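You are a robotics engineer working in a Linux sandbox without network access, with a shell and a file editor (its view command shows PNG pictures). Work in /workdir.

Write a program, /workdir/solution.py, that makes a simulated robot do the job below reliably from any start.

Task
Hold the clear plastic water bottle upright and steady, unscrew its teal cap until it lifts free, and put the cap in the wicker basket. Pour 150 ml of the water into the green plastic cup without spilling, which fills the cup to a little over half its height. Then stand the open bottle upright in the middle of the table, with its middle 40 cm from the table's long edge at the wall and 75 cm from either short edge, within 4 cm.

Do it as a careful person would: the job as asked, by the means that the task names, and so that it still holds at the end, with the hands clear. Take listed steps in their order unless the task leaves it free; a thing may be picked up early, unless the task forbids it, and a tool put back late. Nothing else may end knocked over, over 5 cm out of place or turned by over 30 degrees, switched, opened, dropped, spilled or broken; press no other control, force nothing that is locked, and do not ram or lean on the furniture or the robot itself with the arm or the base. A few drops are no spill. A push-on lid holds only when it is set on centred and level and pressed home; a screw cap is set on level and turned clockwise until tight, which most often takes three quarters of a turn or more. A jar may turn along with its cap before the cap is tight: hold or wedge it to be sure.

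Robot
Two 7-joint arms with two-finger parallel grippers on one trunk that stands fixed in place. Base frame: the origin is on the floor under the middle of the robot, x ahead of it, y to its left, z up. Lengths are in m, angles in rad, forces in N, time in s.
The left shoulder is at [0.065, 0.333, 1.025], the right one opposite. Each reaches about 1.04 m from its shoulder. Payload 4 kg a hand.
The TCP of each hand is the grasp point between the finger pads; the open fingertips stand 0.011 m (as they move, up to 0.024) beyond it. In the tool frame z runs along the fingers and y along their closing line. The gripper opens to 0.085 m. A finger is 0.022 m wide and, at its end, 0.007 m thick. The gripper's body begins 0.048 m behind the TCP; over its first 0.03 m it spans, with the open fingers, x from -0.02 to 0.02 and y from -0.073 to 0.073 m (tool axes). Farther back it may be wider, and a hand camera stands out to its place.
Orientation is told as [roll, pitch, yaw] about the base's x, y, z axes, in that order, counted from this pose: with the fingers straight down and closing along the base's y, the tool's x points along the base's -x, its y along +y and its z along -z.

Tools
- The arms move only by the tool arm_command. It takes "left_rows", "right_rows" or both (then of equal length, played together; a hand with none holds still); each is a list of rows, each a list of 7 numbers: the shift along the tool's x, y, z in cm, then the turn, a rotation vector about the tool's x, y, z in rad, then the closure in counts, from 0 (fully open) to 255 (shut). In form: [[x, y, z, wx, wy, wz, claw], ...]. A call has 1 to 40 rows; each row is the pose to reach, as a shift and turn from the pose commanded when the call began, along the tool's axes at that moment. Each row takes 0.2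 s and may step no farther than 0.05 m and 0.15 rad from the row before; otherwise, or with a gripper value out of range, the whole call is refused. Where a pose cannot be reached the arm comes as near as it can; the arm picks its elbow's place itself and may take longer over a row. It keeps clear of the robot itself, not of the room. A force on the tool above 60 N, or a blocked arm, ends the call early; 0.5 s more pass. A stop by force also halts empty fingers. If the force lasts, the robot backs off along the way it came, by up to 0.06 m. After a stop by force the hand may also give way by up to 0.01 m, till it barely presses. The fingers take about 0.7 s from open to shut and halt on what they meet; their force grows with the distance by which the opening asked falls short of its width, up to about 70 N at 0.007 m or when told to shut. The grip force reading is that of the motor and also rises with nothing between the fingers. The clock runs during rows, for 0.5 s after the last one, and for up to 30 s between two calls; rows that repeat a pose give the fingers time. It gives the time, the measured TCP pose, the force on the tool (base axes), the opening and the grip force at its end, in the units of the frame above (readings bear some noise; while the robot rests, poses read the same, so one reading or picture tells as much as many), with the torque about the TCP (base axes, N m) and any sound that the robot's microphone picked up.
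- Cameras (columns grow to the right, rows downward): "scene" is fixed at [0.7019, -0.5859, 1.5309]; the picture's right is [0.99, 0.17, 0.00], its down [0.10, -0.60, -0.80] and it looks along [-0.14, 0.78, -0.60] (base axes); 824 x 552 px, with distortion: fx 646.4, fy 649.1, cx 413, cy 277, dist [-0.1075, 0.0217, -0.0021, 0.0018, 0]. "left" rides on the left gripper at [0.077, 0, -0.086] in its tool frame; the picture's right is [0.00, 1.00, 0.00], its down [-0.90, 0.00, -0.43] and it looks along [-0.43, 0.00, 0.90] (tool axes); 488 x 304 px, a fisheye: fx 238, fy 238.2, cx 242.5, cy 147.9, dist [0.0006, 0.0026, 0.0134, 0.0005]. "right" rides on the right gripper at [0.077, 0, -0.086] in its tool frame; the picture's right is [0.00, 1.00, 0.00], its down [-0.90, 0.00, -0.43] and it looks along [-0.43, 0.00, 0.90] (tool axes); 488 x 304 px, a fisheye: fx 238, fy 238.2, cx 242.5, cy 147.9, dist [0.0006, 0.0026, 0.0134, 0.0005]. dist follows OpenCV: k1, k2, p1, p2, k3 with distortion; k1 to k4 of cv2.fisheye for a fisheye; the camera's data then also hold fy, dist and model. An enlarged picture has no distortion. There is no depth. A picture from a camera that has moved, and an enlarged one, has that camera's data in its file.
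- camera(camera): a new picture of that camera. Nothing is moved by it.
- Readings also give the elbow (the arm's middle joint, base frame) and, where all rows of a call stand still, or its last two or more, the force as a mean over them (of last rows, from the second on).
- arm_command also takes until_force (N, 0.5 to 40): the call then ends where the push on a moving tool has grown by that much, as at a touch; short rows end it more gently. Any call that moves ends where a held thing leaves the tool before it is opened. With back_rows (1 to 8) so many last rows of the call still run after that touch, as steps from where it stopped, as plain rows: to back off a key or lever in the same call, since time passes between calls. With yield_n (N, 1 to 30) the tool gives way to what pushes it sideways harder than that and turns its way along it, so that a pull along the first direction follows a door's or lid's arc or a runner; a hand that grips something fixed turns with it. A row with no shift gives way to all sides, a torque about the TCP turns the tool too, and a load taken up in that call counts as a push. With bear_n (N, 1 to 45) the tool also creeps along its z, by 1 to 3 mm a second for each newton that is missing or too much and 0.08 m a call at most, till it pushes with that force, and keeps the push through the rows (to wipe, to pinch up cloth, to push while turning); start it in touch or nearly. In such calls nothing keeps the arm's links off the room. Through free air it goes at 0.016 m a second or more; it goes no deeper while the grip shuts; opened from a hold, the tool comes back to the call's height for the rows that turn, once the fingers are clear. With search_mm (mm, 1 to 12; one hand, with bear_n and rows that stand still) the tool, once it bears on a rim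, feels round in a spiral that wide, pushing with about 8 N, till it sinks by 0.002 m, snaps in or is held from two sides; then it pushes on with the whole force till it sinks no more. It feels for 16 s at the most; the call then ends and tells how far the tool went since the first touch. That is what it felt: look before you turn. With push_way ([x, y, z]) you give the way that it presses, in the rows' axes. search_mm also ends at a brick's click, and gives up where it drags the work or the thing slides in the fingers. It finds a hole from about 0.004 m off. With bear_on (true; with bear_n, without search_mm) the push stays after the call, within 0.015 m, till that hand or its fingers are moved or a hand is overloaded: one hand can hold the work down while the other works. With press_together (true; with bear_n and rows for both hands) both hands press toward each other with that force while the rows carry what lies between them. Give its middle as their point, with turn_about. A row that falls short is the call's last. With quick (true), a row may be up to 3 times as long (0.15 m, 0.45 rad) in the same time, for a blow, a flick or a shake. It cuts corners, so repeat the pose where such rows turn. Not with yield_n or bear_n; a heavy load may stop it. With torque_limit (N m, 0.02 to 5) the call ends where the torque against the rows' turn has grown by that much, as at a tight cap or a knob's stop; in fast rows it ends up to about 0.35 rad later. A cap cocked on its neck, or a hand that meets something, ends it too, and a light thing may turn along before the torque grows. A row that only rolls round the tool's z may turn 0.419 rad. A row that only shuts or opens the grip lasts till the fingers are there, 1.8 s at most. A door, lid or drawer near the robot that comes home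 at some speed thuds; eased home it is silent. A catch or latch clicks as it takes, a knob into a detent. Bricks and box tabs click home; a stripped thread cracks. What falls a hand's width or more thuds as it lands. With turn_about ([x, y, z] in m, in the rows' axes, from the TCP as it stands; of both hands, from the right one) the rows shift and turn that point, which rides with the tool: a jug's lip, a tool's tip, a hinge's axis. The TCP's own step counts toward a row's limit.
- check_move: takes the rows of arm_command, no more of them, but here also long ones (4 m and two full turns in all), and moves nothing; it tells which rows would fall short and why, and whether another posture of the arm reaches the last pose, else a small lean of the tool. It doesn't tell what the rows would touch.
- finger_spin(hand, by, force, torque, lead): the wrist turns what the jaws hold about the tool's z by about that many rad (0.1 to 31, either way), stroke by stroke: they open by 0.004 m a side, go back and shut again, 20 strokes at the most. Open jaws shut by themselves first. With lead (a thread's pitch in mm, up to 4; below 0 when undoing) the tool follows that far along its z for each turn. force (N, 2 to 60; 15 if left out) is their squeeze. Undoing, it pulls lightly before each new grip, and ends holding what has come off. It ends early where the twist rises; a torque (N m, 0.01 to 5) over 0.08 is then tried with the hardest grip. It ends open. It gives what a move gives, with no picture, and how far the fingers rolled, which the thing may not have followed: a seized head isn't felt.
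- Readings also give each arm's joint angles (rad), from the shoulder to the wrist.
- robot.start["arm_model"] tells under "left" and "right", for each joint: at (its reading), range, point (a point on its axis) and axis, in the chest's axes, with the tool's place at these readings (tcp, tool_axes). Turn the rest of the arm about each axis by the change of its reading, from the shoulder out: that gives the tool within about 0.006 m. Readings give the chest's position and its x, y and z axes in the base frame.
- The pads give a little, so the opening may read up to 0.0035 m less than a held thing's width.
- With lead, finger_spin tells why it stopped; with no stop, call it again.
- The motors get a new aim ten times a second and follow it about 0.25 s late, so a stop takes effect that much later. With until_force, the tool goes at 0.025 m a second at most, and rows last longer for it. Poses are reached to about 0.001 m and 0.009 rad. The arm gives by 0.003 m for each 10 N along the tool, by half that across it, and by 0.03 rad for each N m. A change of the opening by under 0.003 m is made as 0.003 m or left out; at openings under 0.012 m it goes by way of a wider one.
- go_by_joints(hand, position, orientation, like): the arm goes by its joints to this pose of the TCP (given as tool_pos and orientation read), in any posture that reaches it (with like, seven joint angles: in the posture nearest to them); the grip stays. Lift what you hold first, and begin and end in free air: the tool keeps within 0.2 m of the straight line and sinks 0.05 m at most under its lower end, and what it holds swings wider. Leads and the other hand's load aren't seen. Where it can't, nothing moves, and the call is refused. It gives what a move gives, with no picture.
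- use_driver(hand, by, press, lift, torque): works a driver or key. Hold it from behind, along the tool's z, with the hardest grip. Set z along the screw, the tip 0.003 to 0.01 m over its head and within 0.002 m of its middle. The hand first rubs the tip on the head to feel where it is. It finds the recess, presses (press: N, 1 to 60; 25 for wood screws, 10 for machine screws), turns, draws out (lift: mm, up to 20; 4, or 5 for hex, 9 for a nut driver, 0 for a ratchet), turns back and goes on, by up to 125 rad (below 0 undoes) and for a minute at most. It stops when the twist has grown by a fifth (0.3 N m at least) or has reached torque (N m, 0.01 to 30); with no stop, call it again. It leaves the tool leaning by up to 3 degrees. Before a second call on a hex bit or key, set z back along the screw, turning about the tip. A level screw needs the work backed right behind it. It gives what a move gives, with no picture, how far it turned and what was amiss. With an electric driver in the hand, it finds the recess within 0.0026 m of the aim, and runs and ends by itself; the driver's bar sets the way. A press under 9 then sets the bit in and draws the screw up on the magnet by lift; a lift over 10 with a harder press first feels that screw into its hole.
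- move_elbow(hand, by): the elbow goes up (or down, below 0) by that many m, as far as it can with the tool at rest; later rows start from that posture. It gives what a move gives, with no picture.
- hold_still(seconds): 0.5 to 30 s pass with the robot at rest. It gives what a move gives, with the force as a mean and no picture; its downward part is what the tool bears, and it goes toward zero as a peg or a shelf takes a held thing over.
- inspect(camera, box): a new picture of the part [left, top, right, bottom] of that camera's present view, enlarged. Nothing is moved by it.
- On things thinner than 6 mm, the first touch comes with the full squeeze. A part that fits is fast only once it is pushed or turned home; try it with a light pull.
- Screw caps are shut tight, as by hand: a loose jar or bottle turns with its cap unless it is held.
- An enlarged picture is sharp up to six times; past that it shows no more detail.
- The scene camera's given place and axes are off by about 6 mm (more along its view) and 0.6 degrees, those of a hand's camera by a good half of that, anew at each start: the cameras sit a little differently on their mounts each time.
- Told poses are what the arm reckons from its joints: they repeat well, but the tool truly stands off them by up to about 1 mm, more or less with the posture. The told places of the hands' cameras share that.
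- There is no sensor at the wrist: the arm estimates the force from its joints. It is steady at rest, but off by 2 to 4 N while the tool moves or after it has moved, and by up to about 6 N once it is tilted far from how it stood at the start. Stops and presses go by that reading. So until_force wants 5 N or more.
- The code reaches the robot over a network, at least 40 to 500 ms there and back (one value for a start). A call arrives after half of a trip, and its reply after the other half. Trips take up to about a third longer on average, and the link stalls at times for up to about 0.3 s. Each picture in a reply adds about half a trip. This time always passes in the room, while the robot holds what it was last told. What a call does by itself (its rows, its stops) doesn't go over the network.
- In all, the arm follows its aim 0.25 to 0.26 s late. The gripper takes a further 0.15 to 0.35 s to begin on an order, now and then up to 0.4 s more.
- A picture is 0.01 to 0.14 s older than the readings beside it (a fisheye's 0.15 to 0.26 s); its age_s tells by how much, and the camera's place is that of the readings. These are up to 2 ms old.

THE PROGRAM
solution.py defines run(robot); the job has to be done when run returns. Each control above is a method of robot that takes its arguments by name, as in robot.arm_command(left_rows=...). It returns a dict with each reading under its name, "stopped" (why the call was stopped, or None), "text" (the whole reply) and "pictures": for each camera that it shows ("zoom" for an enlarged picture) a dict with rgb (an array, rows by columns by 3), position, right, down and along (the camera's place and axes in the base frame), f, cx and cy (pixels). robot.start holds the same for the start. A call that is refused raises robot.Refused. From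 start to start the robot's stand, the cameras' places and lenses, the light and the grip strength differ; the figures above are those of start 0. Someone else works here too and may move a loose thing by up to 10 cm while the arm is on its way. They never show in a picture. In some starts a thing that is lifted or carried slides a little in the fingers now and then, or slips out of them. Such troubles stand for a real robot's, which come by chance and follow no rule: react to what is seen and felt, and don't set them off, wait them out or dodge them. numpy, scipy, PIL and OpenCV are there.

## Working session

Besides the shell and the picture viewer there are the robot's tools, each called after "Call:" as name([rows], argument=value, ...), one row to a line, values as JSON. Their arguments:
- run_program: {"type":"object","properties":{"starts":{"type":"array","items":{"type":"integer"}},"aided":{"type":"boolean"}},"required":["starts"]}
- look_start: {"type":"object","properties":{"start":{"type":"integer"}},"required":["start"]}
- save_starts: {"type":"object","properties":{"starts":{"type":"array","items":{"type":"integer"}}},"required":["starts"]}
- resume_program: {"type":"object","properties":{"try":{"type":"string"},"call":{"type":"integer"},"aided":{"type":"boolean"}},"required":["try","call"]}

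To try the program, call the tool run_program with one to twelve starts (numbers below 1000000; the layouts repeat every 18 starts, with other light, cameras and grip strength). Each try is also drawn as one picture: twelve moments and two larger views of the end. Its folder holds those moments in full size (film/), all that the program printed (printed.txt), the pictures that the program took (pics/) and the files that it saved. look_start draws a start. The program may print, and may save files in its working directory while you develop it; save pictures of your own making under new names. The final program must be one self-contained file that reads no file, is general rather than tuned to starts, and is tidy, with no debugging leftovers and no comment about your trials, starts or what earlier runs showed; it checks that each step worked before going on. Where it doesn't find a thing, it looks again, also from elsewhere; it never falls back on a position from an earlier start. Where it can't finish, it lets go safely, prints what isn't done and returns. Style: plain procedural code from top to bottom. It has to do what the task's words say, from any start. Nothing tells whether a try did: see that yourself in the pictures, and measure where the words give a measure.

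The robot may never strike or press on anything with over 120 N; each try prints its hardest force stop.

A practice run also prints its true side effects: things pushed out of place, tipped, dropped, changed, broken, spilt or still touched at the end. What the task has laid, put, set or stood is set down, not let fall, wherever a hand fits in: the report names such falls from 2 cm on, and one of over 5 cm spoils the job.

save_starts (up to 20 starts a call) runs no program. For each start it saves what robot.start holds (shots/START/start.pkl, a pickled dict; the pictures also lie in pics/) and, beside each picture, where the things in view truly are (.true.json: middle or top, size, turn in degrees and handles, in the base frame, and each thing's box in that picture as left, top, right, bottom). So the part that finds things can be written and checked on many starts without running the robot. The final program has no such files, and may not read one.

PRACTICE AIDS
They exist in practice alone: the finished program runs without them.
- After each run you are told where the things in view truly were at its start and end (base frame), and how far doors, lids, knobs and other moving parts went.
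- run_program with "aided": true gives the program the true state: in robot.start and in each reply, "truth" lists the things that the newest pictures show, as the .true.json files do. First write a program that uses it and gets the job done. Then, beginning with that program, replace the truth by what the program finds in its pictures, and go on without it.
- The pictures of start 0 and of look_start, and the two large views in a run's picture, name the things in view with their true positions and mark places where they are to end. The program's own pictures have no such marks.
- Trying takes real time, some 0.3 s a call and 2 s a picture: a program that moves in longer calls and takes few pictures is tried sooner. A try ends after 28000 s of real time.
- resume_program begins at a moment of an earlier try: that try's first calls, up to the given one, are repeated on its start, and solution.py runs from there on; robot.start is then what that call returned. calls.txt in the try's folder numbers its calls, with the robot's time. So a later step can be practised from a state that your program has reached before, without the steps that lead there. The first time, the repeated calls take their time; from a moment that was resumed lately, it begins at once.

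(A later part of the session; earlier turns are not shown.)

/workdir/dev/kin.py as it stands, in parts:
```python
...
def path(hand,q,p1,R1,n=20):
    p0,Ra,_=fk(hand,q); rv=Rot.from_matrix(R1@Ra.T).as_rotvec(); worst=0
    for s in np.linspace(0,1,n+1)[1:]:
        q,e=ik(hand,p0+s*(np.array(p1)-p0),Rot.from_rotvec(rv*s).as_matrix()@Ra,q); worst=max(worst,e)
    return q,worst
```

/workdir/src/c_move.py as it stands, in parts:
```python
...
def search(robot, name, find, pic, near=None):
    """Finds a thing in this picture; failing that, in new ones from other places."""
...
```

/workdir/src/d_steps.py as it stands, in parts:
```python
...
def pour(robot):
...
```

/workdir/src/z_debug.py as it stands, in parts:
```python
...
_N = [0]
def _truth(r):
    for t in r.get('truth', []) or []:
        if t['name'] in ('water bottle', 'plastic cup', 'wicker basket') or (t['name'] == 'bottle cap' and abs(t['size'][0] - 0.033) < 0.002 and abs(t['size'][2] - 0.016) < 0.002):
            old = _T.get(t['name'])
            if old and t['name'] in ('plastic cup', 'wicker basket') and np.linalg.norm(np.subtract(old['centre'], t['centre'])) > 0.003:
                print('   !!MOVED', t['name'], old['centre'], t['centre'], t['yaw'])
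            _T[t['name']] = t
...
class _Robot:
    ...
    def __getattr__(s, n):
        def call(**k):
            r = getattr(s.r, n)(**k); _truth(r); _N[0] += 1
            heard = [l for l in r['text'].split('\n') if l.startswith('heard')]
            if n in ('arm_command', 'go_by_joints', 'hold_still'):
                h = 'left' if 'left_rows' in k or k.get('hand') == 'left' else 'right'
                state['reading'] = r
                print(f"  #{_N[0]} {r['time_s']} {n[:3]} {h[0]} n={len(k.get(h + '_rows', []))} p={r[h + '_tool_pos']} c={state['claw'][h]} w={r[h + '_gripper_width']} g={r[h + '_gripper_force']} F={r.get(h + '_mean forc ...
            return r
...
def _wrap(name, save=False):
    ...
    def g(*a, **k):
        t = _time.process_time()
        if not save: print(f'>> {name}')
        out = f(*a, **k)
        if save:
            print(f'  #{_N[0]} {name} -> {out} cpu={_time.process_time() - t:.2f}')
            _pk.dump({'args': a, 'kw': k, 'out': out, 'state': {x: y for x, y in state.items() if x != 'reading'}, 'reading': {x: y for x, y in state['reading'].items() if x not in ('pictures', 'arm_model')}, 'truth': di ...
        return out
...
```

View /tmp/m.png

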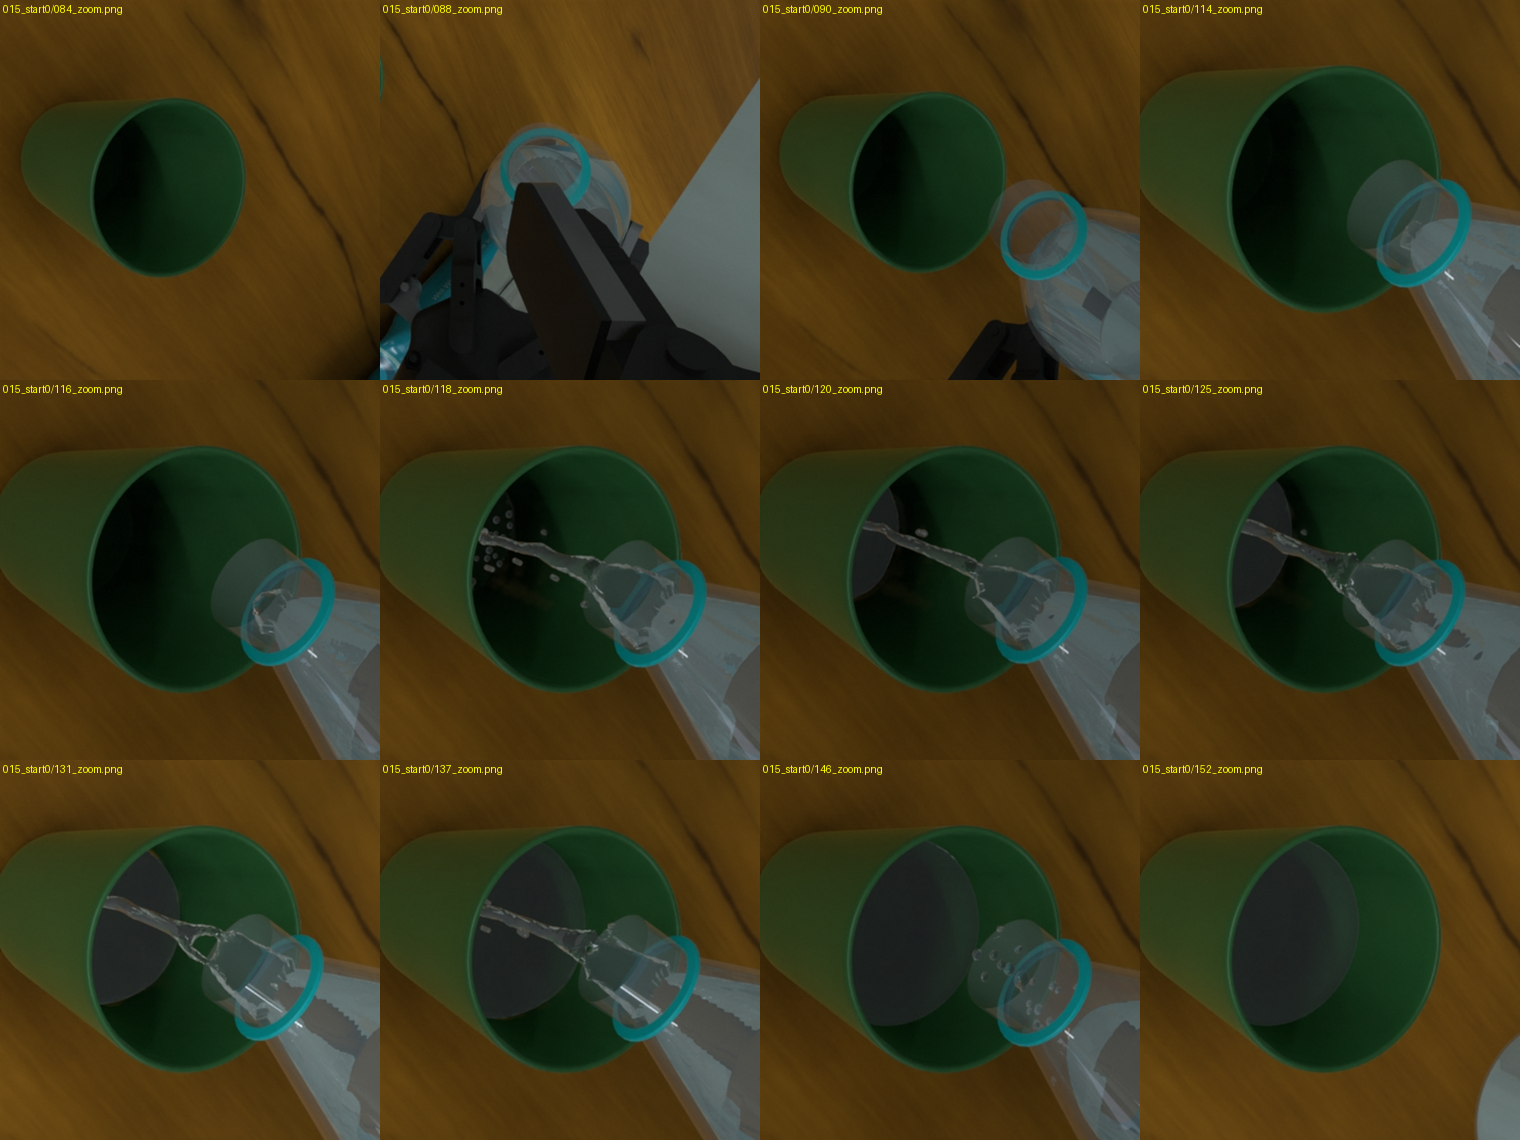

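Call:
run_program(starts=[1,2,3,4,5,6], aided=true)

```text
start 1: the program ran to its end; ended at 224 s after 143 calls; force stops 0; side effects: none; picture: runs/016_start1/film.png
truly, at the start (base frame, m): water bottle middle [0.62, 0.07, 0.906], turned -90.0 degrees; plastic cup middle [0.62, -0.13, 0.84], turned -90.0 degrees; wooden table top [0.8, 0.1, 0.79], turned -90.0 degrees; bottle cap middle [0.62, 0.07, 1.018], turned -90.0 degrees; wicker basket middle [0.6, 0.35, 0.845], turned 0.0 degrees
truly, at the end (base frame, m): water bottle middle [0.788, 0.109, 0.906], turned -90.0 degrees; plastic cup middle [0.62, -0.13, 0.84], turned -90.0 degrees; wooden table top [0.8, 0.1, 0.79], turned -90.0 degrees; wicker basket middle [0.6, 0.35, 0.845], turned 0.0 degrees; bottle cap middle [0.566, 0.349, 0.806], turned 89.0 degrees; bottle cap middle [1.059, 0.007, 0.975], turned -88.0 degrees; bottle cap middle [1.061, 0.126, 0.94], turned -87.0 degrees; flip lid middle [1.035, 0.252, 0.969], turned to -0.0 degrees (shut 0.0, open 150.0); bottle cap middle [1.056, -0.109, 0.975], turned -102.0 degrees
truly, parts that move: wipes lid turns from 0 (shut) to 172 (open) degrees: 163.2 at the start, 163.2 to 163.2 on the way, 163.2 at the end; flip lid turns from 0 (shut) to 150 (open) degrees: -0 at the start, -0 to -0 on the way, -0 at the end
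6] tilt=0 yaw=-85.0 inR=[16. -0.  3.] cap=[0.566, 0.349, 0.806]  
  #133 water_in_cup -> 151.96244397632478 cpu=0.01
  #134 199.5 arm l n=2 p=[0.537, -0.0585, 1.0907] c=0 w=0.0851 g=0.0 F=[-0.5, 0.7, -2.0] Mz=-0.35 q=[0.7, 0.5, -0.3, 1.3, 0.7, 1.1, -2.2] B=[0.665, -0.248, 0.976] tilt=0 yaw=-85.0 inR=[17.  1.  2.] cap=[0.566, 0.349, 0.806]  
  #135 203.5 arm l n=16 p=[0.4517, 0.3297, 1.21] c=0 w=0.0851 g=0.1 F=[0.2, 2.3, -0.2] Mz=0.0 q=[-0.3, 0.2, -0.5, 1.1, 0.1, 1.8, -0.1] B=[0.665, -0.247, 0.976] tilt=0 yaw=-85.0 inR=[17. -0.  3.] cap=[0.566, 0.349, 0.806]  
>> stand_bottle_in_the_middle
>> carry_bottle
  #136 205.4 arm r n=6 p=[0.6626, -0.2481, 1.0361] c=80 w=0.0611 g=19.8 F=[3.6, 2.9, 1.0] Mz=0.17 q=[0.1, 0.7, 0.2, 2.3, 0.4, -1.5, -0.2] B=[0.665, -0.248, 1.053] tilt=0 yaw=-85.0 inR=[17.  1.  2.] cap=[0.566, 0.349, 0.806]  
  #137 210.7 arm r n=23 p=[0.7867, 0.1086, 1.034] c=80 w=0.0611 g=20.6 F=[0.5, 2.9, -0.8] Mz=0.08 q=[0.7, 1.0, 0.1, 1.4, -0.6, -0.9, 0.3] B=[0.789, 0.109, 1.05] tilt=0 yaw=-90.0 inR=[16.  0.  2.] cap=[0.566, 0.349, 0.806]  
>> set_bottle_down
  #138 213.0 arm r n=8 p=[0.7865, 0.1088, 0.9341] c=80 w=0.0611 g=20.0 F=[2.6, 2.8, -0.7] Mz=0.24 q=[0.7, 1.2, 0.1, 1.4, -0.5, -1.0, 0.2] B=[0.789, 0.109, 0.95] tilt=0 yaw=-90.0 inR=[16.  0.  2.] cap=[0.566, 0.349, 0.806]  
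  #139 217.2 arm r n=22 p=[0.7861, 0.1089, 0.8902] c=80 w=0.0611 g=20.0 F=[2.5, 2.8, 3.1] Mz=0.09 q=[0.7, 1.2, 0.1, 1.4, -0.5, -1.1, 0.2] B=[0.788, 0.109, 0.907] tilt=0 yaw=-90.0 inR=[17.  0.  2.] cap=[0.566, 0.349, 0.806]  stopped in row 18 (right hand): the force on the tool changed by as much as
  #140 218.9 arm r n=2 p=[0.7861, 0.1089, 0.8903] c=0 w=0.0847 g=0.1 F=[2.31, 2.57, 3.26] Mz=0.08 q=[0.7, 1.2, 0.1, 1.4, -0.5, -1.1, 0.2] B=[0.788, 0.109, 0.906] tilt=0 yaw=-90.0 inR=[16.  0.  2.] cap=[0.566, 0.349, 0.806]  
  #141 221.7 arm r n=10 p=[0.6704, 0.0785, 0.891] c=0 w=0.0847 g=0.1 F=[4.6, 2.4, 0.9] Mz=0.25 q=[0.8, 1.1, 0.0, 1.8, -0.6, -1.4, 0.1] B=[0.788, 0.109, 0.906] tilt=0 yaw=-90.0 inR=[ 15.   1. 122.] cap=[0.566, 0.349, 0.806]  
  #142 find_bottle -> [0.7868 0.1113 0.79  ] cpu=0.02
  #143 224.3 arm r n=8 p=[0.6709, 0.0787, 1.09] c=0 w=0.0847 g=0.2 F=[1.6, 4.6, -1.4] Mz=-0.19 q=[0.8, 0.7, 0.1, 1.8, -0.6, -1.0, 0.3] B=[0.788, 0.109, 0.906] tilt=0 yaw=-90.0 inR=[-184.    2.  121.] cap=[0.566, 0.349, 0.806]  
END {'table': array([0.7868, 0.1088, 0.79  ]), 'bottle': array([0.7868, 0.1113, 0.79  ]), 'cup': array([ 0.6195, -0.1312,  0.79  ]), 'poured': 151.96244397632478}

start 2: the program ran to its end; ended at 195 s after 145 calls; force stops 0; side effects: none; picture: runs/016_start2/film.png
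truly, at the start (base frame, m): water bottle middle [0.67, 0.07, 0.906], turned -90.0 degrees; plastic cup middle [0.67, -0.13, 0.84], turned -90.0 degrees; wooden table top [0.85, 0.1, 0.79], turned -90.0 degrees; bottle cap middle [0.67, 0.07, 1.018], turned -90.0 degrees; wicker basket middle [0.65, 0.35, 0.845], turned 0.0 degrees
truly, at the end (base frame, m): water bottle middle [0.849, 0.099, 0.906], turned -89.0 degrees; plastic cup middle [0.67, -0.13, 0.84], turned -90.0 degrees; wooden table top [0.85, 0.1, 0.79], turned -90.0 degrees; wicker basket middle [0.65, 0.35, 0.845], turned 0.0 degrees; bottle cap middle [1.109, 0.007, 0.975], turned -88.0 degrees; bottle cap middle [1.111, 0.126, 0.94], turned -87.0 degrees; bottle cap middle [0.607, 0.347, 0.806], turned 91.0 degrees; flip lid middle [1.085, 0.252, 0.969], turned to -0.0 degrees (shut 0.0, open 150.0); bottle cap middle [1.106, -0.109, 0.975], turned -102.0 degrees; lotion bottle middle [1.109, 0.007, 0.884], turned -88.0 degrees; lotion bottle middle [1.085, 0.252, 0.877], turned -90.0 degrees
truly, parts that move: wipes lid turns from 0 (shut) to 172 (open) degrees: 163.2 at the start, 163.2 to 163.2 on the way, 163.2 at the end; flip lid turns from 0 (shut) to 150 (open) degrees: -0 at the start, -0 to -0 on the way, -0 at the end
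[16. -0.  1.] cap=[0.607, 0.347, 0.806]  
  #135 water_in_cup -> 151.96244397632478 cpu=0.01
  #136 171.7 arm l n=1 p=[0.5981, -0.0517, 1.091] c=0 w=0.0853 g=0.1 F=[-1.8, -0.1, 1.1] Mz=-0.03 q=[0.5, 0.5, -0.4, 1.2, 0.6, 1.0, -2.0] B=[0.705, -0.249, 0.977] tilt=0 yaw=-90.0 inR=[16. -0.  1.] cap=[0.607, 0.347, 0.806]  
  #137 175.5 arm l n=16 p=[0.4503, 0.3309, 1.2087] c=0 w=0.0853 g=0.1 F=[-2.5, -2.3, -0.7] Mz=0.0 q=[-0.5, 0.3, -0.7, 1.1, 0.2, 1.8, -0.2] B=[0.705, -0.249, 0.977] tilt=0 yaw=-90.0 inR=[16. -0.  1.] cap=[0.607, 0.347, 0.806]  
>> stand_bottle_in_the_middle
>> carry_bottle
  #138 177.2 arm r n=6 p=[0.7052, -0.2491, 1.0352] c=76 w=0.0617 g=18.6 F=[-0.7, -3.5, -2.0] Mz=0.25 q=[0.1, 0.7, 0.1, 2.2, 0.3, -1.4, -0.1] B=[0.706, -0.249, 1.051] tilt=0 yaw=-90.0 inR=[16.  0.  1.] cap=[0.607, 0.347, 0.806]  
  #139 182.5 arm r n=23 p=[0.8478, 0.0992, 1.0363] c=76 w=0.0617 g=19.1 F=[-2.8, -4.6, -1.1] Mz=0.67 q=[0.6, 1.0, 0.1, 1.2, -0.5, -0.8, 0.3] B=[0.848, 0.099, 1.052] tilt=0 yaw=-89.0 inR=[16.  0.  0.] cap=[0.607, 0.347, 0.806]  
>> set_bottle_down
  #140 184.7 arm r n=8 p=[0.8481, 0.0989, 0.9361] c=76 w=0.0617 g=19.3 F=[-1.7, -4.7, -3.2] Mz=0.77 q=[0.6, 1.2, 0.1, 1.2, -0.5, -0.9, 0.2] B=[0.849, 0.099, 0.952] tilt=0 yaw=-89.0 inR=[16.  0.  1.] cap=[0.607, 0.347, 0.806]  
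  #141 189.0 arm r n=22 p=[0.8487, 0.0987, 0.8904] c=76 w=0.0617 g=18.8 F=[-1.1, -3.2, -1.3] Mz=0.5 q=[0.6, 1.3, 0.1, 1.2, -0.4, -0.9, 0.2] B=[0.849, 0.099, 0.907] tilt=0 yaw=-89.0 inR=[17. -0.  0.] cap=[0.607, 0.347, 0.806]  stopped in row 19 (right hand): the force on the tool changed by as much as
  #142 190.4 arm r n=2 p=[0.8486, 0.0987, 0.8904] c=0 w=0.0853 g=0.1 F=[-0.81, -3.01, -1.24] Mz=0.52 q=[0.6, 1.3, 0.1, 1.2, -0.4, -0.9, 0.2] B=[0.849, 0.099, 0.906] tilt=0 yaw=-89.0 inR=[16. -0.  0.] cap=[0.607, 0.347, 0.806]  
  #143 192.9 arm r n=10 p=[0.7319, 0.0684, 0.8909] c=0 w=0.0853 g=0.0 F=[-2.3, -3.1, 1.8] Mz=0.35 q=[0.7, 1.2, 0.0, 1.6, -0.5, -1.3, 0.1] B=[0.849, 0.099, 0.906] tilt=0 yaw=-89.0 inR=[ 15.   2. 121.] cap=[0.607, 0.347, 0.806]  
  #144 find_bottle -> [0.8498 0.1001 0.7904] cpu=0.02
  #145 195.2 arm r n=8 p=[0.732, 0.0676, 1.0898] c=0 w=0.0853 g=0.1 F=[-2.4, -5.3, -0.6] Mz=0.44 q=[0.7, 0.8, 0.0, 1.7, -0.5, -0.9, 0.3] B=[0.849, 0.099, 0.906] tilt=0 yaw=-89.0 inR=[-184.    0.  121.] cap=[0.607, 0.347, 0.806]  
END {'table': array([0.8498, 0.0976, 0.7904]), 'bottle': array([0.8498, 0.1001, 0.7904]), 'cup': array([ 0.672 , -0.1276,  0.7904]), 'poured': 151.96244397632478}

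start 3: the program ran to its end; ended at 227 s after 139 calls; force stops 0; side effects: none; picture: runs/016_start3/film.png
truly, at the start (base frame, m): water bottle middle [0.67, 0.12, 0.906], turned -90.0 degrees; plastic cup middle [0.67, -0.08, 0.84], turned -90.0 degrees; wooden table top [0.85, 0.15, 0.79], turned -90.0 degrees; bottle cap middle [0.67, 0.12, 1.018], turned -90.0 degrees
truly, at the end (base frame, m): water bottle middle [0.852, 0.163, 0.906], turned -90.0 degrees; plastic cup middle [0.67, -0.08, 0.84], turned -90.0 degrees; wooden table top [0.85, 0.15, 0.79], turned -90.0 degrees; wicker basket middle [0.65, 0.4, 0.845], turned 0.0 degrees; bottle cap middle [1.109, 0.057, 0.975], turned -88.0 degrees; bottle cap middle [0.615, 0.401, 0.806], turned 95.0 degrees; bottle cap middle [1.111, 0.176, 0.94], turned -87.0 degrees; flip lid middle [1.085, 0.302, 0.969], turned to -0.0 degrees (shut 0.0, open 150.0); bottle cap middle [1.106, -0.059, 0.975], turned -102.0 degrees; lotion bottle middle [1.085, 0.302, 0.877], turned -90.0 degrees; lotion bottle middle [1.109, 0.057, 0.884], turned -88.0 degrees
truly, parts that move: wipes lid turns from 0 (shut) to 172 (open) degrees: 163.2 at the start, 163.2 to 163.2 on the way, 163.2 at the end; flip lid turns from 0 (shut) to 150 (open) degrees: -0 at the start, -0 to -0 on the way, -0 at the end
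=0 yaw=-90.0 inR=[16.  1.  2.] cap=[0.615, 0.401, 0.806]  
  #129 water_in_cup -> 149.44426694328143 cpu=0.01
  #130 201.7 arm l n=2 p=[0.5915, -0.0018, 1.0905] c=0 w=0.0852 g=0.0 F=[-1.1, 1.3, 0.9] Mz=-0.01 q=[0.4, 0.5, -0.5, 1.3, 0.6, 1.0, -2.0] B=[0.704, -0.2, 0.977] tilt=0 yaw=-90.0 inR=[16.  1.  2.] cap=[0.615, 0.401, 0.806]  
  #131 205.4 arm l n=15 p=[0.4512, 0.3312, 1.2107] c=0 w=0.0852 g=0.2 F=[-0.6, 1.3, 0.9] Mz=-0.21 q=[-0.5, 0.3, -0.7, 1.1, 0.2, 1.8, -0.2] B=[0.703, -0.2, 0.977] tilt=0 yaw=-90.0 inR=[16.  1.  1.] cap=[0.615, 0.401, 0.806]  
>> stand_bottle_in_the_middle
>> carry_bottle
  #132 207.4 arm r n=6 p=[0.7015, -0.2001, 1.0371] c=79 w=0.0608 g=19.9 F=[-0.8, 0.3, -3.4] Mz=-0.15 q=[0.2, 0.7, 0.1, 2.2, 0.1, -1.4, -0.1] B=[0.703, -0.2, 1.053] tilt=0 yaw=-90.0 inR=[16.  0.  2.] cap=[0.615, 0.401, 0.806]  
  #133 212.9 arm r n=24 p=[0.8483, 0.1624, 1.0364] c=79 w=0.0608 g=18.9 F=[-1.0, -0.9, -3.0] Mz=0.02 q=[0.7, 1.1, 0.1, 1.0, -0.7, -0.7, 0.5] B=[0.848, 0.162, 1.045] tilt=2 yaw=-90.0 inR=[ 9.  0. -0.] cap=[0.615, 0.401, 0.806]  
>> set_bottle_down
  #134 215.3 arm r n=8 p=[0.8479, 0.1623, 0.9361] c=79 w=0.0608 g=19.6 F=[-0.1, -0.5, -2.1] Mz=0.06 q=[0.7, 1.3, 0.1, 1.0, -0.6, -0.8, 0.4] B=[0.848, 0.162, 0.945] tilt=2 yaw=-90.0 inR=[9. 0. 0.] cap=[0.615, 0.401, 0.806]  
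  #135 219.2 arm r n=22 p=[0.8488, 0.1624, 0.8981] c=79 w=0.0608 g=19.1 F=[0.1, 1.1, -0.3] Mz=-0.22 q=[0.7, 1.4, 0.1, 1.0, -0.6, -0.8, 0.4] B=[0.849, 0.162, 0.907] tilt=2 yaw=-90.0 inR=[9. 0. 0.] cap=[0.615, 0.401, 0.806]  stopped in row 16 (right hand): the force on the tool changed by as much as
  #136 221.0 arm r n=2 p=[0.8487, 0.1624, 0.898] c=0 w=0.0852 g=0.1 F=[0.3, 1.25, -0.41] Mz=-0.23 q=[0.7, 1.4, 0.1, 1.0, -0.6, -0.8, 0.4] B=[0.852, 0.163, 0.906] tilt=0 yaw=-90.0 inR=[8. 0. 3.] cap=[0.615, 0.401, 0.806]  
  #137 223.7 arm r n=10 p=[0.7319, 0.1309, 0.8986] c=0 w=0.0852 g=0.0 F=[-0.1, 1.6, -0.4] Mz=-0.29 q=[0.8, 1.2, 0.0, 1.5, -0.6, -1.2, 0.2] B=[0.852, 0.163, 0.906] tilt=0 yaw=-90.0 inR=[  7.  -0. 124.] cap=[0.615, 0.401, 0.806]  
  #138 find_bottle -> [0.851  0.1651 0.7912] cpu=0.03
  #139 226.4 arm r n=8 p=[0.732, 0.1312, 1.091] c=0 w=0.0852 g=0.1 F=[-1.4, -0.4, -1.6] Mz=-0.15 q=[0.8, 0.8, 0.1, 1.5, -0.7, -0.9, 0.4] B=[0.852, 0.163, 0.906] tilt=0 yaw=-90.0 inR=[-185.   -0.  124.] cap=[0.615, 0.401, 0.806]  
END {'table': array([0.846 , 0.1626, 0.7912]), 'bottle': array([0.851 , 0.1651, 0.7912]), 'cup': array([ 0.67  , -0.0793,  0.7912]), 'poured': 149.44426694328143}

start 4: the program ran to its end; ended at 204 s after 145 calls; force stops 0; side effects: none; picture: runs/016_start4/film.png
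truly, at the start (base frame, m): water bottle middle [0.62, 0.07, 0.906], turned -90.0 degrees; plastic cup middle [0.62, -0.13, 0.84], turned -90.0 degrees; wooden table top [0.8, 0.1, 0.79], turned -90.0 degrees; bottle cap middle [0.62, 0.07, 1.018], turned -90.0 degrees; wicker basket middle [0.6, 0.35, 0.845], turned 0.0 degrees
truly, at the end (base frame, m): water bottle middle [0.804, 0.093, 0.906], turned -89.0 degrees; plastic cup middle [0.62, -0.13, 0.84], turned -90.0 degrees; wooden table top [0.8, 0.1, 0.79], turned -90.0 degrees; bottle cap middle [1.059, 0.007, 0.975], turned -88.0 degrees; wicker basket middle [0.6, 0.35, 0.845], turned 0.0 degrees; bottle cap middle [1.061, 0.126, 0.94], turned -87.0 degrees; flip lid middle [1.035, 0.252, 0.969], turned to -0.0 degrees (shut 0.0, open 150.0); bottle cap middle [0.571, 0.352, 0.806], turned 91.0 degrees; bottle cap middle [1.056, -0.109, 0.975], turned -102.0 degrees; lotion bottle middle [1.059, 0.007, 0.884], turned -88.0 degrees; lotion bottle middle [1.035, 0.252, 0.877], turned -90.0 degrees; powder bottle middle [1.061, 0.126, 0.863], turned -87.0 degrees
truly, parts that move: wipes lid turns from 0 (shut) to 172 (open) degrees: 163.2 at the start, 163.2 to 163.2 on the way, 163.2 at the end; flip lid turns from 0 (shut) to 150 (open) degrees: -0 at the start, -0 to -0 on the way, -0 at the end
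w=-84.0 inR=[15.  0.  1.] cap=[0.571, 0.352, 0.806]  
  #135 water_in_cup -> 146.31227694245024 cpu=0.01
  #136 179.9 arm l n=2 p=[0.5424, -0.0645, 1.0905] c=0 w=0.0851 g=0.1 F=[0.3, 0.6, -2.3] Mz=-0.1 q=[0.7, 0.5, -0.3, 1.3, 0.6, 1.1, -2.2] B=[0.665, -0.248, 0.976] tilt=0 yaw=-84.0 inR=[15.  0.  1.] cap=[0.571, 0.352, 0.806]  
  #137 183.7 arm l n=16 p=[0.4493, 0.3297, 1.2121] c=0 w=0.0851 g=0.1 F=[1.1, -1.0, -0.6] Mz=0.0 q=[-0.3, 0.2, -0.4, 1.1, 0.1, 1.8, -0.1] B=[0.665, -0.248, 0.976] tilt=0 yaw=-84.0 inR=[15.  0.  1.] cap=[0.571, 0.352, 0.806]  
>> stand_bottle_in_the_middle
>> carry_bottle
  #138 185.5 arm r n=6 p=[0.6645, -0.2471, 1.0362] c=83 w=0.0595 g=15.2 F=[0.9, -0.2, -5.3] Mz=0.15 q=[0.1, 0.7, 0.2, 2.3, 0.4, -1.5, -0.2] B=[0.665, -0.248, 1.052] tilt=0 yaw=-84.0 inR=[16.  1.  0.] cap=[0.571, 0.352, 0.806]  
  #139 190.7 arm r n=23 p=[0.8025, 0.0931, 1.0356] c=83 w=0.0595 g=15.3 F=[0.2, -0.3, -4.2] Mz=0.2 q=[0.7, 1.0, 0.1, 1.4, -0.5, -0.9, 0.3] B=[0.803, 0.093, 1.051] tilt=0 yaw=-89.0 inR=[15.  0.  0.] cap=[0.571, 0.352, 0.806]  
>> set_bottle_down
  #140 192.8 arm r n=8 p=[0.8028, 0.093, 0.9346] c=83 w=0.0595 g=15.0 F=[-0.6, 0.1, -3.6] Mz=0.02 q=[0.7, 1.2, 0.1, 1.4, -0.5, -1.0, 0.2] B=[0.804, 0.093, 0.95] tilt=0 yaw=-89.0 inR=[15.  0.  1.] cap=[0.571, 0.352, 0.806]  
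  #141 197.2 arm r n=22 p=[0.8038, 0.0933, 0.8907] c=83 w=0.0595 g=15.0 F=[-0.1, 0.8, -2.5] Mz=-0.03 q=[0.7, 1.2, 0.1, 1.4, -0.5, -1.1, 0.2] B=[0.805, 0.093, 0.906] tilt=0 yaw=-89.0 inR=[15.  1.  1.] cap=[0.571, 0.352, 0.806]  stopped in row 19 (right hand): the force on the tool changed by as much as
  #142 198.8 arm r n=2 p=[0.8029, 0.0931, 0.8908] c=0 w=0.0851 g=0.1 F=[0.04, 0.9, -3.01] Mz=-0.07 q=[0.7, 1.2, 0.1, 1.4, -0.5, -1.1, 0.2] B=[0.804, 0.093, 0.906] tilt=0 yaw=-89.0 inR=[15.  0.  1.] cap=[0.571, 0.352, 0.806]  
  #143 201.3 arm r n=10 p=[0.6864, 0.063, 0.8905] c=0 w=0.0851 g=0.0 F=[1.2, 0.8, -2.3] Mz=0.22 q=[0.8, 1.2, 0.0, 1.8, -0.5, -1.4, 0.1] B=[0.804, 0.093, 0.906] tilt=0 yaw=-89.0 inR=[ 16.   2. 121.] cap=[0.571, 0.352, 0.806]  
  #144 find_bottle -> [0.8046 0.0937 0.7906] cpu=0.02
  #145 203.6 arm r n=8 p=[0.6873, 0.0622, 1.091] c=0 w=0.0851 g=0.1 F=[1.1, -0.1, -3.3] Mz=0.09 q=[0.8, 0.7, 0.0, 1.8, -0.6, -1.0, 0.3] B=[0.804, 0.093, 0.906] tilt=0 yaw=-89.0 inR=[-185.    1.  121.] cap=[0.571, 0.352, 0.806]  
END {'table': array([0.8021, 0.0937, 0.7906]), 'bottle': array([0.8046, 0.0937, 0.7906]), 'cup': array([ 0.6212, -0.1304,  0.7906]), 'poured': 146.31227694245024}

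start 5: the program ran to its end; ended at 203 s after 143 calls; force stops 0; side effects: none; picture: runs/016_start5/film.png
truly, at the start (base frame, m): water bottle middle [0.67, 0.07, 0.906], turned -90.0 degrees; plastic cup middle [0.67, -0.13, 0.84], turned -90.0 degrees; wooden table top [0.85, 0.1, 0.79], turned -90.0 degrees; bottle cap middle [0.67, 0.07, 1.018], turned -90.0 degrees
truly, at the end (base frame, m): water bottle middle [0.849, 0.104, 0.906], turned -90.0 degrees; plastic cup middle [0.67, -0.13, 0.84], turned -90.0 degrees; wooden table top [0.85, 0.1, 0.79], turned -90.0 degrees; wicker basket middle [0.65, 0.35, 0.845], turned 0.0 degrees; bottle cap middle [1.109, 0.007, 0.975], turned -88.0 degrees; bottle cap middle [1.111, 0.126, 0.94], turned -87.0 degrees; flip lid middle [1.085, 0.252, 0.969], turned to -0.0 degrees (shut 0.0, open 150.0); bottle cap middle [1.106, -0.109, 0.975], turned -102.0 degrees; lotion bottle middle [1.109, 0.007, 0.884], turned -88.0 degrees; lotion bottle middle [1.085, 0.252, 0.877], turned -90.0 degrees
truly, parts that move: wipes lid turns from 0 (shut) to 172 (open) degrees: 163.2 at the start, 163.2 to 163.2 on the way, 163.2 at the end; flip lid turns from 0 (shut) to 150 (open) degrees: -0 at the start, -0 to -0 on the way, -0 at the end
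.0 inR=[ 9. -0.  1.] cap=[0.613, 0.352, 0.806]  
  #133 water_in_cup -> 147.56297816217761 cpu=0.01
  #134 178.6 arm l n=2 p=[0.6119, -0.0745, 1.0911] c=0 w=0.0853 g=0.0 F=[-1.0, -0.8, -1.7] Mz=-0.06 q=[0.5, 0.6, -0.5, 1.1, 0.7, 1.1, -2.0] B=[0.703, -0.251, 0.97] tilt=2 yaw=-90.0 inR=[10. -0.  1.] cap=[0.613, 0.352, 0.806]  
  #135 182.6 arm l n=17 p=[0.4484, 0.3295, 1.2101] c=0 w=0.0853 g=0.0 F=[-2.1, -2.1, -3.7] Mz=-0.21 q=[-0.5, 0.3, -0.8, 1.1, 0.2, 1.8, -0.2] B=[0.703, -0.251, 0.97] tilt=2 yaw=-90.0 inR=[10. -0.  1.] cap=[0.613, 0.352, 0.806]  
>> stand_bottle_in_the_middle
>> carry_bottle
  #136 184.3 arm r n=6 p=[0.7018, -0.2514, 1.0356] c=79 w=0.0612 g=17.9 F=[-5.4, 2.1, -2.3] Mz=-0.75 q=[0.1, 0.7, 0.1, 2.2, 0.3, -1.4, -0.1] B=[0.702, -0.251, 1.045] tilt=2 yaw=-90.0 inR=[ 9. -0.  0.] cap=[0.613, 0.352, 0.806]  
  #137 189.7 arm r n=23 p=[0.8453, 0.1022, 1.0366] c=79 w=0.0612 g=17.7 F=[-5.2, 1.8, -1.0] Mz=-0.58 q=[0.6, 1.0, 0.0, 1.2, -0.5, -0.8, 0.4] B=[0.846, 0.102, 1.046] tilt=2 yaw=-90.0 inR=[9. 0. 1.] cap=[0.613, 0.352, 0.806]  
>> set_bottle_down
  #138 191.8 arm r n=8 p=[0.8452, 0.1032, 0.936] c=79 w=0.0612 g=16.8 F=[-3.9, 2.8, -1.8] Mz=-0.56 q=[0.6, 1.2, 0.0, 1.2, -0.5, -0.9, 0.3] B=[0.846, 0.103, 0.945] tilt=2 yaw=-90.0 inR=[9. 0. 1.] cap=[0.613, 0.352, 0.806]  
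  #139 195.6 arm r n=22 p=[0.8457, 0.1036, 0.8973] c=79 w=0.0612 g=17.5 F=[-5.0, 1.8, -0.4] Mz=-0.5 q=[0.6, 1.3, 0.0, 1.2, -0.5, -0.9, 0.3] B=[0.846, 0.104, 0.907] tilt=1 yaw=-90.0 inR=[10. -0.  0.] cap=[0.613, 0.352, 0.806]  stopped in row 16 (right hand): the force on the tool changed by as much as
  #140 197.0 arm r n=2 p=[0.8448, 0.1031, 0.8974] c=0 w=0.0847 g=0.1 F=[-4.74, 2.12, -0.04] Mz=-0.55 q=[0.6, 1.3, 0.0, 1.2, -0.5, -0.9, 0.3] B=[0.849, 0.104, 0.906] tilt=0 yaw=-90.0 inR=[9. 0. 4.] cap=[0.613, 0.352, 0.806]  
  #141 200.3 arm r n=10 p=[0.7295, 0.0714, 0.8974] c=0 w=0.0847 g=0.1 F=[-4.0, 2.8, -0.1] Mz=-0.47 q=[0.7, 1.2, 0.0, 1.6, -0.5, -1.3, 0.1] B=[0.849, 0.104, 0.906] tilt=0 yaw=-90.0 inR=[  9.  -1. 124.] cap=[0.613, 0.352, 0.806]  
  #142 find_bottle -> [0.8502 0.1054 0.7906] cpu=0.02
  #143 203.3 arm r n=8 p=[0.7293, 0.0713, 1.0906] c=0 w=0.0847 g=0.0 F=[-4.6, 1.4, 0.0] Mz=-0.51 q=[0.7, 0.8, 0.0, 1.7, -0.6, -0.9, 0.3] B=[0.849, 0.104, 0.906] tilt=0 yaw=-90.0 inR=[-185.   -1.  124.] cap=[0.613, 0.352, 0.806]  
END {'table': array([0.8452, 0.1029, 0.7906]), 'bottle': array([0.8502, 0.1054, 0.7906]), 'cup': array([ 0.6697, -0.1302,  0.7906]), 'poured': 147.56297816217761}

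start 6: the program ran to its end; ended at 191 s after 143 calls; force stops 0; side effects: none; picture: runs/016_start6/film.png
truly, at the start (base frame, m): water bottle middle [0.67, 0.12, 0.906], turned -90.0 degrees; plastic cup middle [0.67, -0.08, 0.84], turned -90.0 degrees; wooden table top [0.85, 0.15, 0.79], turned -90.0 degrees; bottle cap middle [0.67, 0.12, 1.018], turned -90.0 degrees
truly, at the end (base frame, m): water bottle middle [0.847, 0.167, 0.906], turned -89.0 degrees; plastic cup middle [0.67, -0.08, 0.84], turned -90.0 degrees; wooden table top [0.85, 0.15, 0.79], turned -90.0 degrees; wicker basket middle [0.65, 0.4, 0.845], turned 0.0 degrees; bottle cap middle [1.109, 0.057, 0.975], turned -88.0 degrees; flip lid middle [1.085, 0.302, 0.969], turned to -0.0 degrees (shut 0.0, open 150.0); bottle cap middle [1.111, 0.176, 0.94], turned -87.0 degrees; bottle cap middle [1.106, -0.059, 0.975], turned -102.0 degrees; lotion bottle middle [1.085, 0.302, 0.877], turned -90.0 degrees; lotion bottle middle [1.109, 0.057, 0.884], turned -88.0 degrees
truly, parts that move: wipes lid turns from 0 (shut) to 172 (open) degrees: 163.2 at the start, 163.2 to 163.2 on the way, 163.2 at the end; flip lid turns from 0 (shut) to 150 (open) degrees: -0 at the start, -0 to -0 on the way, -0 at the end
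 yaw=-89.0 inR=[18.  0.  4.] cap=[0.611, 0.405, 0.806]  
  #133 water_in_cup -> 141.95676882351563 cpu=0.01
  #134 167.9 arm l n=2 p=[0.6101, -0.0164, 1.089] c=0 w=0.0853 g=0.0 F=[0.9, -1.4, -4.3] Mz=0.17 q=[0.4, 0.5, -0.4, 1.3, 0.6, 1.0, -1.9] B=[0.702, -0.201, 0.976] tilt=0 yaw=-89.0 inR=[18.  0.  4.] cap=[0.611, 0.405, 0.806]  
  #135 171.4 arm l n=15 p=[0.4511, 0.3307, 1.2081] c=0 w=0.0853 g=0.1 F=[2.3, -2.3, -1.7] Mz=-0.03 q=[-0.5, 0.3, -0.7, 1.1, 0.2, 1.8, -0.2] B=[0.702, -0.201, 0.976] tilt=0 yaw=-89.0 inR=[18.  0.  4.] cap=[0.611, 0.405, 0.806]  
>> stand_bottle_in_the_middle
>> carry_bottle
  #136 173.3 arm r n=6 p=[0.6977, -0.2018, 1.0335] c=78 w=0.0621 g=18.1 F=[0.1, 1.2, -0.7] Mz=-0.23 q=[0.2, 0.7, 0.0, 2.2, 0.1, -1.4, -0.1] B=[0.702, -0.201, 1.051] tilt=0 yaw=-89.0 inR=[17.  0.  4.] cap=[0.611, 0.405, 0.806]  
  #137 178.7 arm r n=24 p=[0.843, 0.165, 1.0346] c=78 w=0.0621 g=18.3 F=[0.2, 0.3, -1.1] Mz=0.12 q=[0.7, 1.1, 0.0, 1.1, -0.7, -0.7, 0.5] B=[0.847, 0.166, 1.053] tilt=0 yaw=-89.0 inR=[18.  0.  4.] cap=[0.611, 0.405, 0.806]  
>> set_bottle_down
  #138 180.8 arm r n=8 p=[0.8433, 0.165, 0.9332] c=78 w=0.0621 g=18.3 F=[0.6, 2.1, 0.8] Mz=-0.05 q=[0.7, 1.3, 0.0, 1.0, -0.6, -0.8, 0.4] B=[0.847, 0.166, 0.951] tilt=0 yaw=-89.0 inR=[18. -0.  4.] cap=[0.611, 0.405, 0.806]  
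  #139 185.1 arm r n=22 p=[0.8433, 0.1655, 0.8884] c=78 w=0.0621 g=18.0 F=[-0.1, 1.0, 1.3] Mz=-0.02 q=[0.7, 1.4, 0.0, 1.0, -0.6, -0.9, 0.4] B=[0.847, 0.166, 0.907] tilt=0 yaw=-89.0 inR=[19.  0.  4.] cap=[0.611, 0.405, 0.806]  stopped in row 19 (right hand): the force on the tool changed by as much as
  #140 186.4 arm r n=2 p=[0.8433, 0.1656, 0.8884] c=0 w=0.0853 g=0.1 F=[0.11, 1.2, 1.13] Mz=-0.01 q=[0.7, 1.4, 0.0, 1.0, -0.6, -0.9, 0.4] B=[0.847, 0.167, 0.906] tilt=0 yaw=-89.0 inR=[18. -0.  4.] cap=[0.611, 0.405, 0.806]  
  #141 189.0 arm r n=10 p=[0.727, 0.1347, 0.8893] c=0 w=0.0853 g=0.0 F=[2.1, 1.3, 1.0] Mz=0.03 q=[0.8, 1.2, 0.0, 1.5, -0.6, -1.2, 0.2] B=[0.847, 0.167, 0.906] tilt=0 yaw=-89.0 inR=[ 17.  -0. 124.] cap=[0.611, 0.405, 0.806]  
  #142 find_bottle -> [0.8458 0.1685 0.7883] cpu=0.03
  #143 191.3 arm r n=8 p=[0.7269, 0.1334, 1.0873] c=0 w=0.0853 g=0.0 F=[0.7, 1.9, 1.5] Mz=-0.21 q=[0.8, 0.8, 0.0, 1.5, -0.7, -0.9, 0.5] B=[0.847, 0.167, 0.906] tilt=0 yaw=-89.0 inR=[-181.   -2.  125.] cap=[0.611, 0.405, 0.806]  
END {'table': array([0.8425, 0.1651, 0.7883]), 'bottle': array([0.8458, 0.1685, 0.7883]), 'cup': array([ 0.6657, -0.0813,  0.7883]), 'poured': 141.95676882351563}
```

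```bash
cd /workdir; python3 - <<'E'
s=open('src/z_debug.py').read()
s=s.replace("_T = {}\n","_T = {}\n_print = print\n_LOG = open('log.txt', 'w')\ndef _log(*a):\n    _print(*a, file=_LOG, flush=True)\n",1)
s=s.replace("print('   !!MOVED', t['name'], old['centre'], t['centre'], t['yaw'])","_log('   !!MOVED', t['name'], old['centre'], t['centre'], t['yaw']); print('!!MOVED', t['name'], _N[0])")
s=s.replace("                print(f\"  #{_N[0]} {r['time_s']}","                _log(f\"  #{_N[0]} {r['time_s']}")
s=s.replace("if not save: print(f'>> {name}')","if not save: _log(f'>> {name}')")
s=s.replace("            print(f'  #{_N[0]} {name} ->","            _log(f'  #{_N[0]} {name} ->")
open('src/z_debug.py','w').write(s)
E
cat > dev/summ.py <<'E'
import sys,re,os
for d in sys.argv[1:]:
    f=d+'/log.txt' if os.path.exists(d+'/log.txt') else d+'/printed.txt'
    L=open(f).read().split('\n'); print('==',d)
    grips=[]; pour=[]; tilt=None; other=[]; steps=[]
    lastc=None
    for l in L:
        m=re.match(r'\s+#(\d+) ([\d.]+) (\w+) (\w) n=(\d+) p=\[(.*?)\] c=(\d+) w=([\d.]+) g=([\d.]+)',l)
        if m:
            t=re.search(r'tilt=(\d+)',l); tilt=t and int(t[1])
            if m[4]=='r':
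                c=int(m[7])
                if c!=lastc and c>50: grips.append(f'{c}:{float(m[8])*1000:.1f}/{m[9]}')
                lastc=c
            if 'heard' in l or ('stopped' in l and 'as much as' not in l): other.append(l[:20]+l[l.find('cap='):])
        m=re.match(r'\s+#(\d+) water_in_cup -> ([\d.]+)',l)
        if m and (float(m[2])>0 or pour): pour.append(f'{tilt}:{float(m[2]):.0f}')
        if l.startswith('>>'): steps.append(l[3:].replace('_bottle','').replace('_with_cup','').replace('_in_the_middle',''))
        m=re.match(r'\s+#(\d+) (fit_ring|fit_rim|fit_cap) -> \(array\(\[(.*?)\]\), np.float\d+\(([\d.]+)',l)
        if m: other.append(f'{m[2][4:]} {m[3].replace(" ","")} {float(m[4]):.2f}')
        if 'MOVED' in l or 'Not done' in l: other.append(l)
    print(' steps',' '.join(steps)); print(' grips',' '.join(grips)); print(' pour',' '.join(pour)); print(' ',' | '.join(other))
E
python3 dev/summ.py runs/016_start*
```

```text
== runs/016_start1
 steps survey take approach carry set_down take sight_cap twist_cap_off stow_cap pour line_up carry stand_upright stand carry set_down
 grips 66:64.0/3.8 76:62.2/15.4 79:61.4/17.5 80:61.1/19.7 66:63.6/4.5 76:62.2/13.3 80:61.1/20.7
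 pour 87:10 88:16 88:30 89:41 90:59 90:76 91:87 92:104 92:118 92:130 85:141 86:153 0:152
  cap 0.5921,0.0874,1.0282 0.39 | cap 0.5888,0.0892,1.032 0.37 | rim 0.6195,-0.1312,0.8914 0.84 | ring 0.109,-0.,0.0044 0.18 | ring 0.1136,-0.,0.0028 0.29 | rim 0.6203,-0.1318,0.8898 0.99
== runs/016_start2
 steps survey take approach carry set_down take sight_cap twist_cap_off stow_cap pour line_up carry stand_upright stand carry set_down
 grips 66:62.9/11.4 72:62.3/14.9 75:62.0/15.3 78:61.7/21.5 66:63.9/5.0 76:61.7/19.5
 pour 88:19 89:27 89:35 90:50 90:62 90:77 91:86 92:100 92:114 92:125 92:132 93:136 93:146 86:152 0:152
  cap 0.5941,0.0914,1.0274 0.35 | cap 0.5847,0.0911,1.0379 0.27 | rim 0.672,-0.1276,0.8911 0.88 | ring 0.1213,-0.,0.0027 0.17 | ring 0.1186,0.,0.003 0.27 | rim 0.6722,-0.128,0.8898 0.99
== runs/016_start3
 steps survey take approach carry set_down take sight_cap twist_cap_off stow_cap pour line_up carry stand_upright stand carry set_down
 grips 66:62.8/10.3 72:62.4/12.5 77:61.2/19.6 66:64.0/4.0 76:61.6/15.6 79:60.8/19.9
 pour 88:17 88:29 90:44 90:60 91:77 91:95 92:108 92:124 86:136 86:150 0:149
  cap 0.6107,0.1337,1.0277 0.32 | cap 0.6062,0.1333,1.0323 0.34 | rim 0.67,-0.0793,0.8893 0.89 | ring 0.118,-0.,0.0017 0.12 | ring 0.116,-0.,0.002 0.25 | rim 0.6706,-0.0799,0.888 0.99
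== runs/016_start4
 steps survey take approach carry set_down take sight_cap twist_cap_off stow_cap pour line_up carry stand_upright stand carry set_down
 grips 66:64.0/5.0 76:61.9/17.2 78:61.2/16.0 80:60.9/18.7 66:63.7/2.2 76:61.6/11.9 81:60.5/16.7 83:59.5/15.7
 pour 88:25 88:26 89:37 90:49 91:67 91:82 91:91 92:101 92:118 85:128 86:147 0:146
  cap 0.598,0.0961,1.0289 0.32 | cap 0.5942,0.0967,1.034 0.33 | rim 0.6212,-0.1304,0.8938 0.82 | ring 0.0955,0.,0.0077 0.12 | ring 0.1104,0.,0.0021 0.20 | rim 0.622,-0.1306,0.8922 0.88
== runs/016_start5
 steps survey take approach carry set_down take sight_cap twist_cap_off stow_cap pour line_up carry stand_upright stand carry set_down
 grips 66:64.1/5.1 76:62.3/15.5 79:61.2/19.5 66:63.5/4.6 76:61.5/14.6 79:61.2/18.5
 pour 87:16 88:23 89:29 89:40 90:50 90:66 91:75 91:87 92:102 92:114 92:127 85:135 86:149 2:148
  cap 0.6009,0.1069,1.0271 0.38 | cap 0.5967,0.1056,1.0319 0.36 | rim 0.6697,-0.1302,0.8891 0.85 | ring 0.1137,-0.,-0.0033 0.15 | ring 0.1113,-0.,-0.0029 0.31 | rim 0.6698,-0.13,0.8887 0.97
== runs/016_start6
 steps survey take approach carry set_down take sight_cap twist_cap_off stow_cap pour line_up carry stand_upright stand carry set_down
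 grips 66:64.0/5.1 76:62.1/16.2 78:62.1/18.4 66:64.0/4.1 76:62.1/17.0 78:61.6/18.1
 pour 87:10 88:19 88:29 89:42 89:49 90:52 91:65 91:83 92:97 92:111 92:121 92:130 92:141 85:148 0:142
  cap 0.6167,0.1489,1.0277 0.35 | cap 0.6157,0.1472,1.0309 0.36 | rim 0.6657,-0.0813,0.8887 0.82 | ring 0.1192,-0.,0.0023 0.13 | ring 0.1182,0.,0.0016 0.28 | rim 0.6672,-0.0809,0.8884 1.00
```

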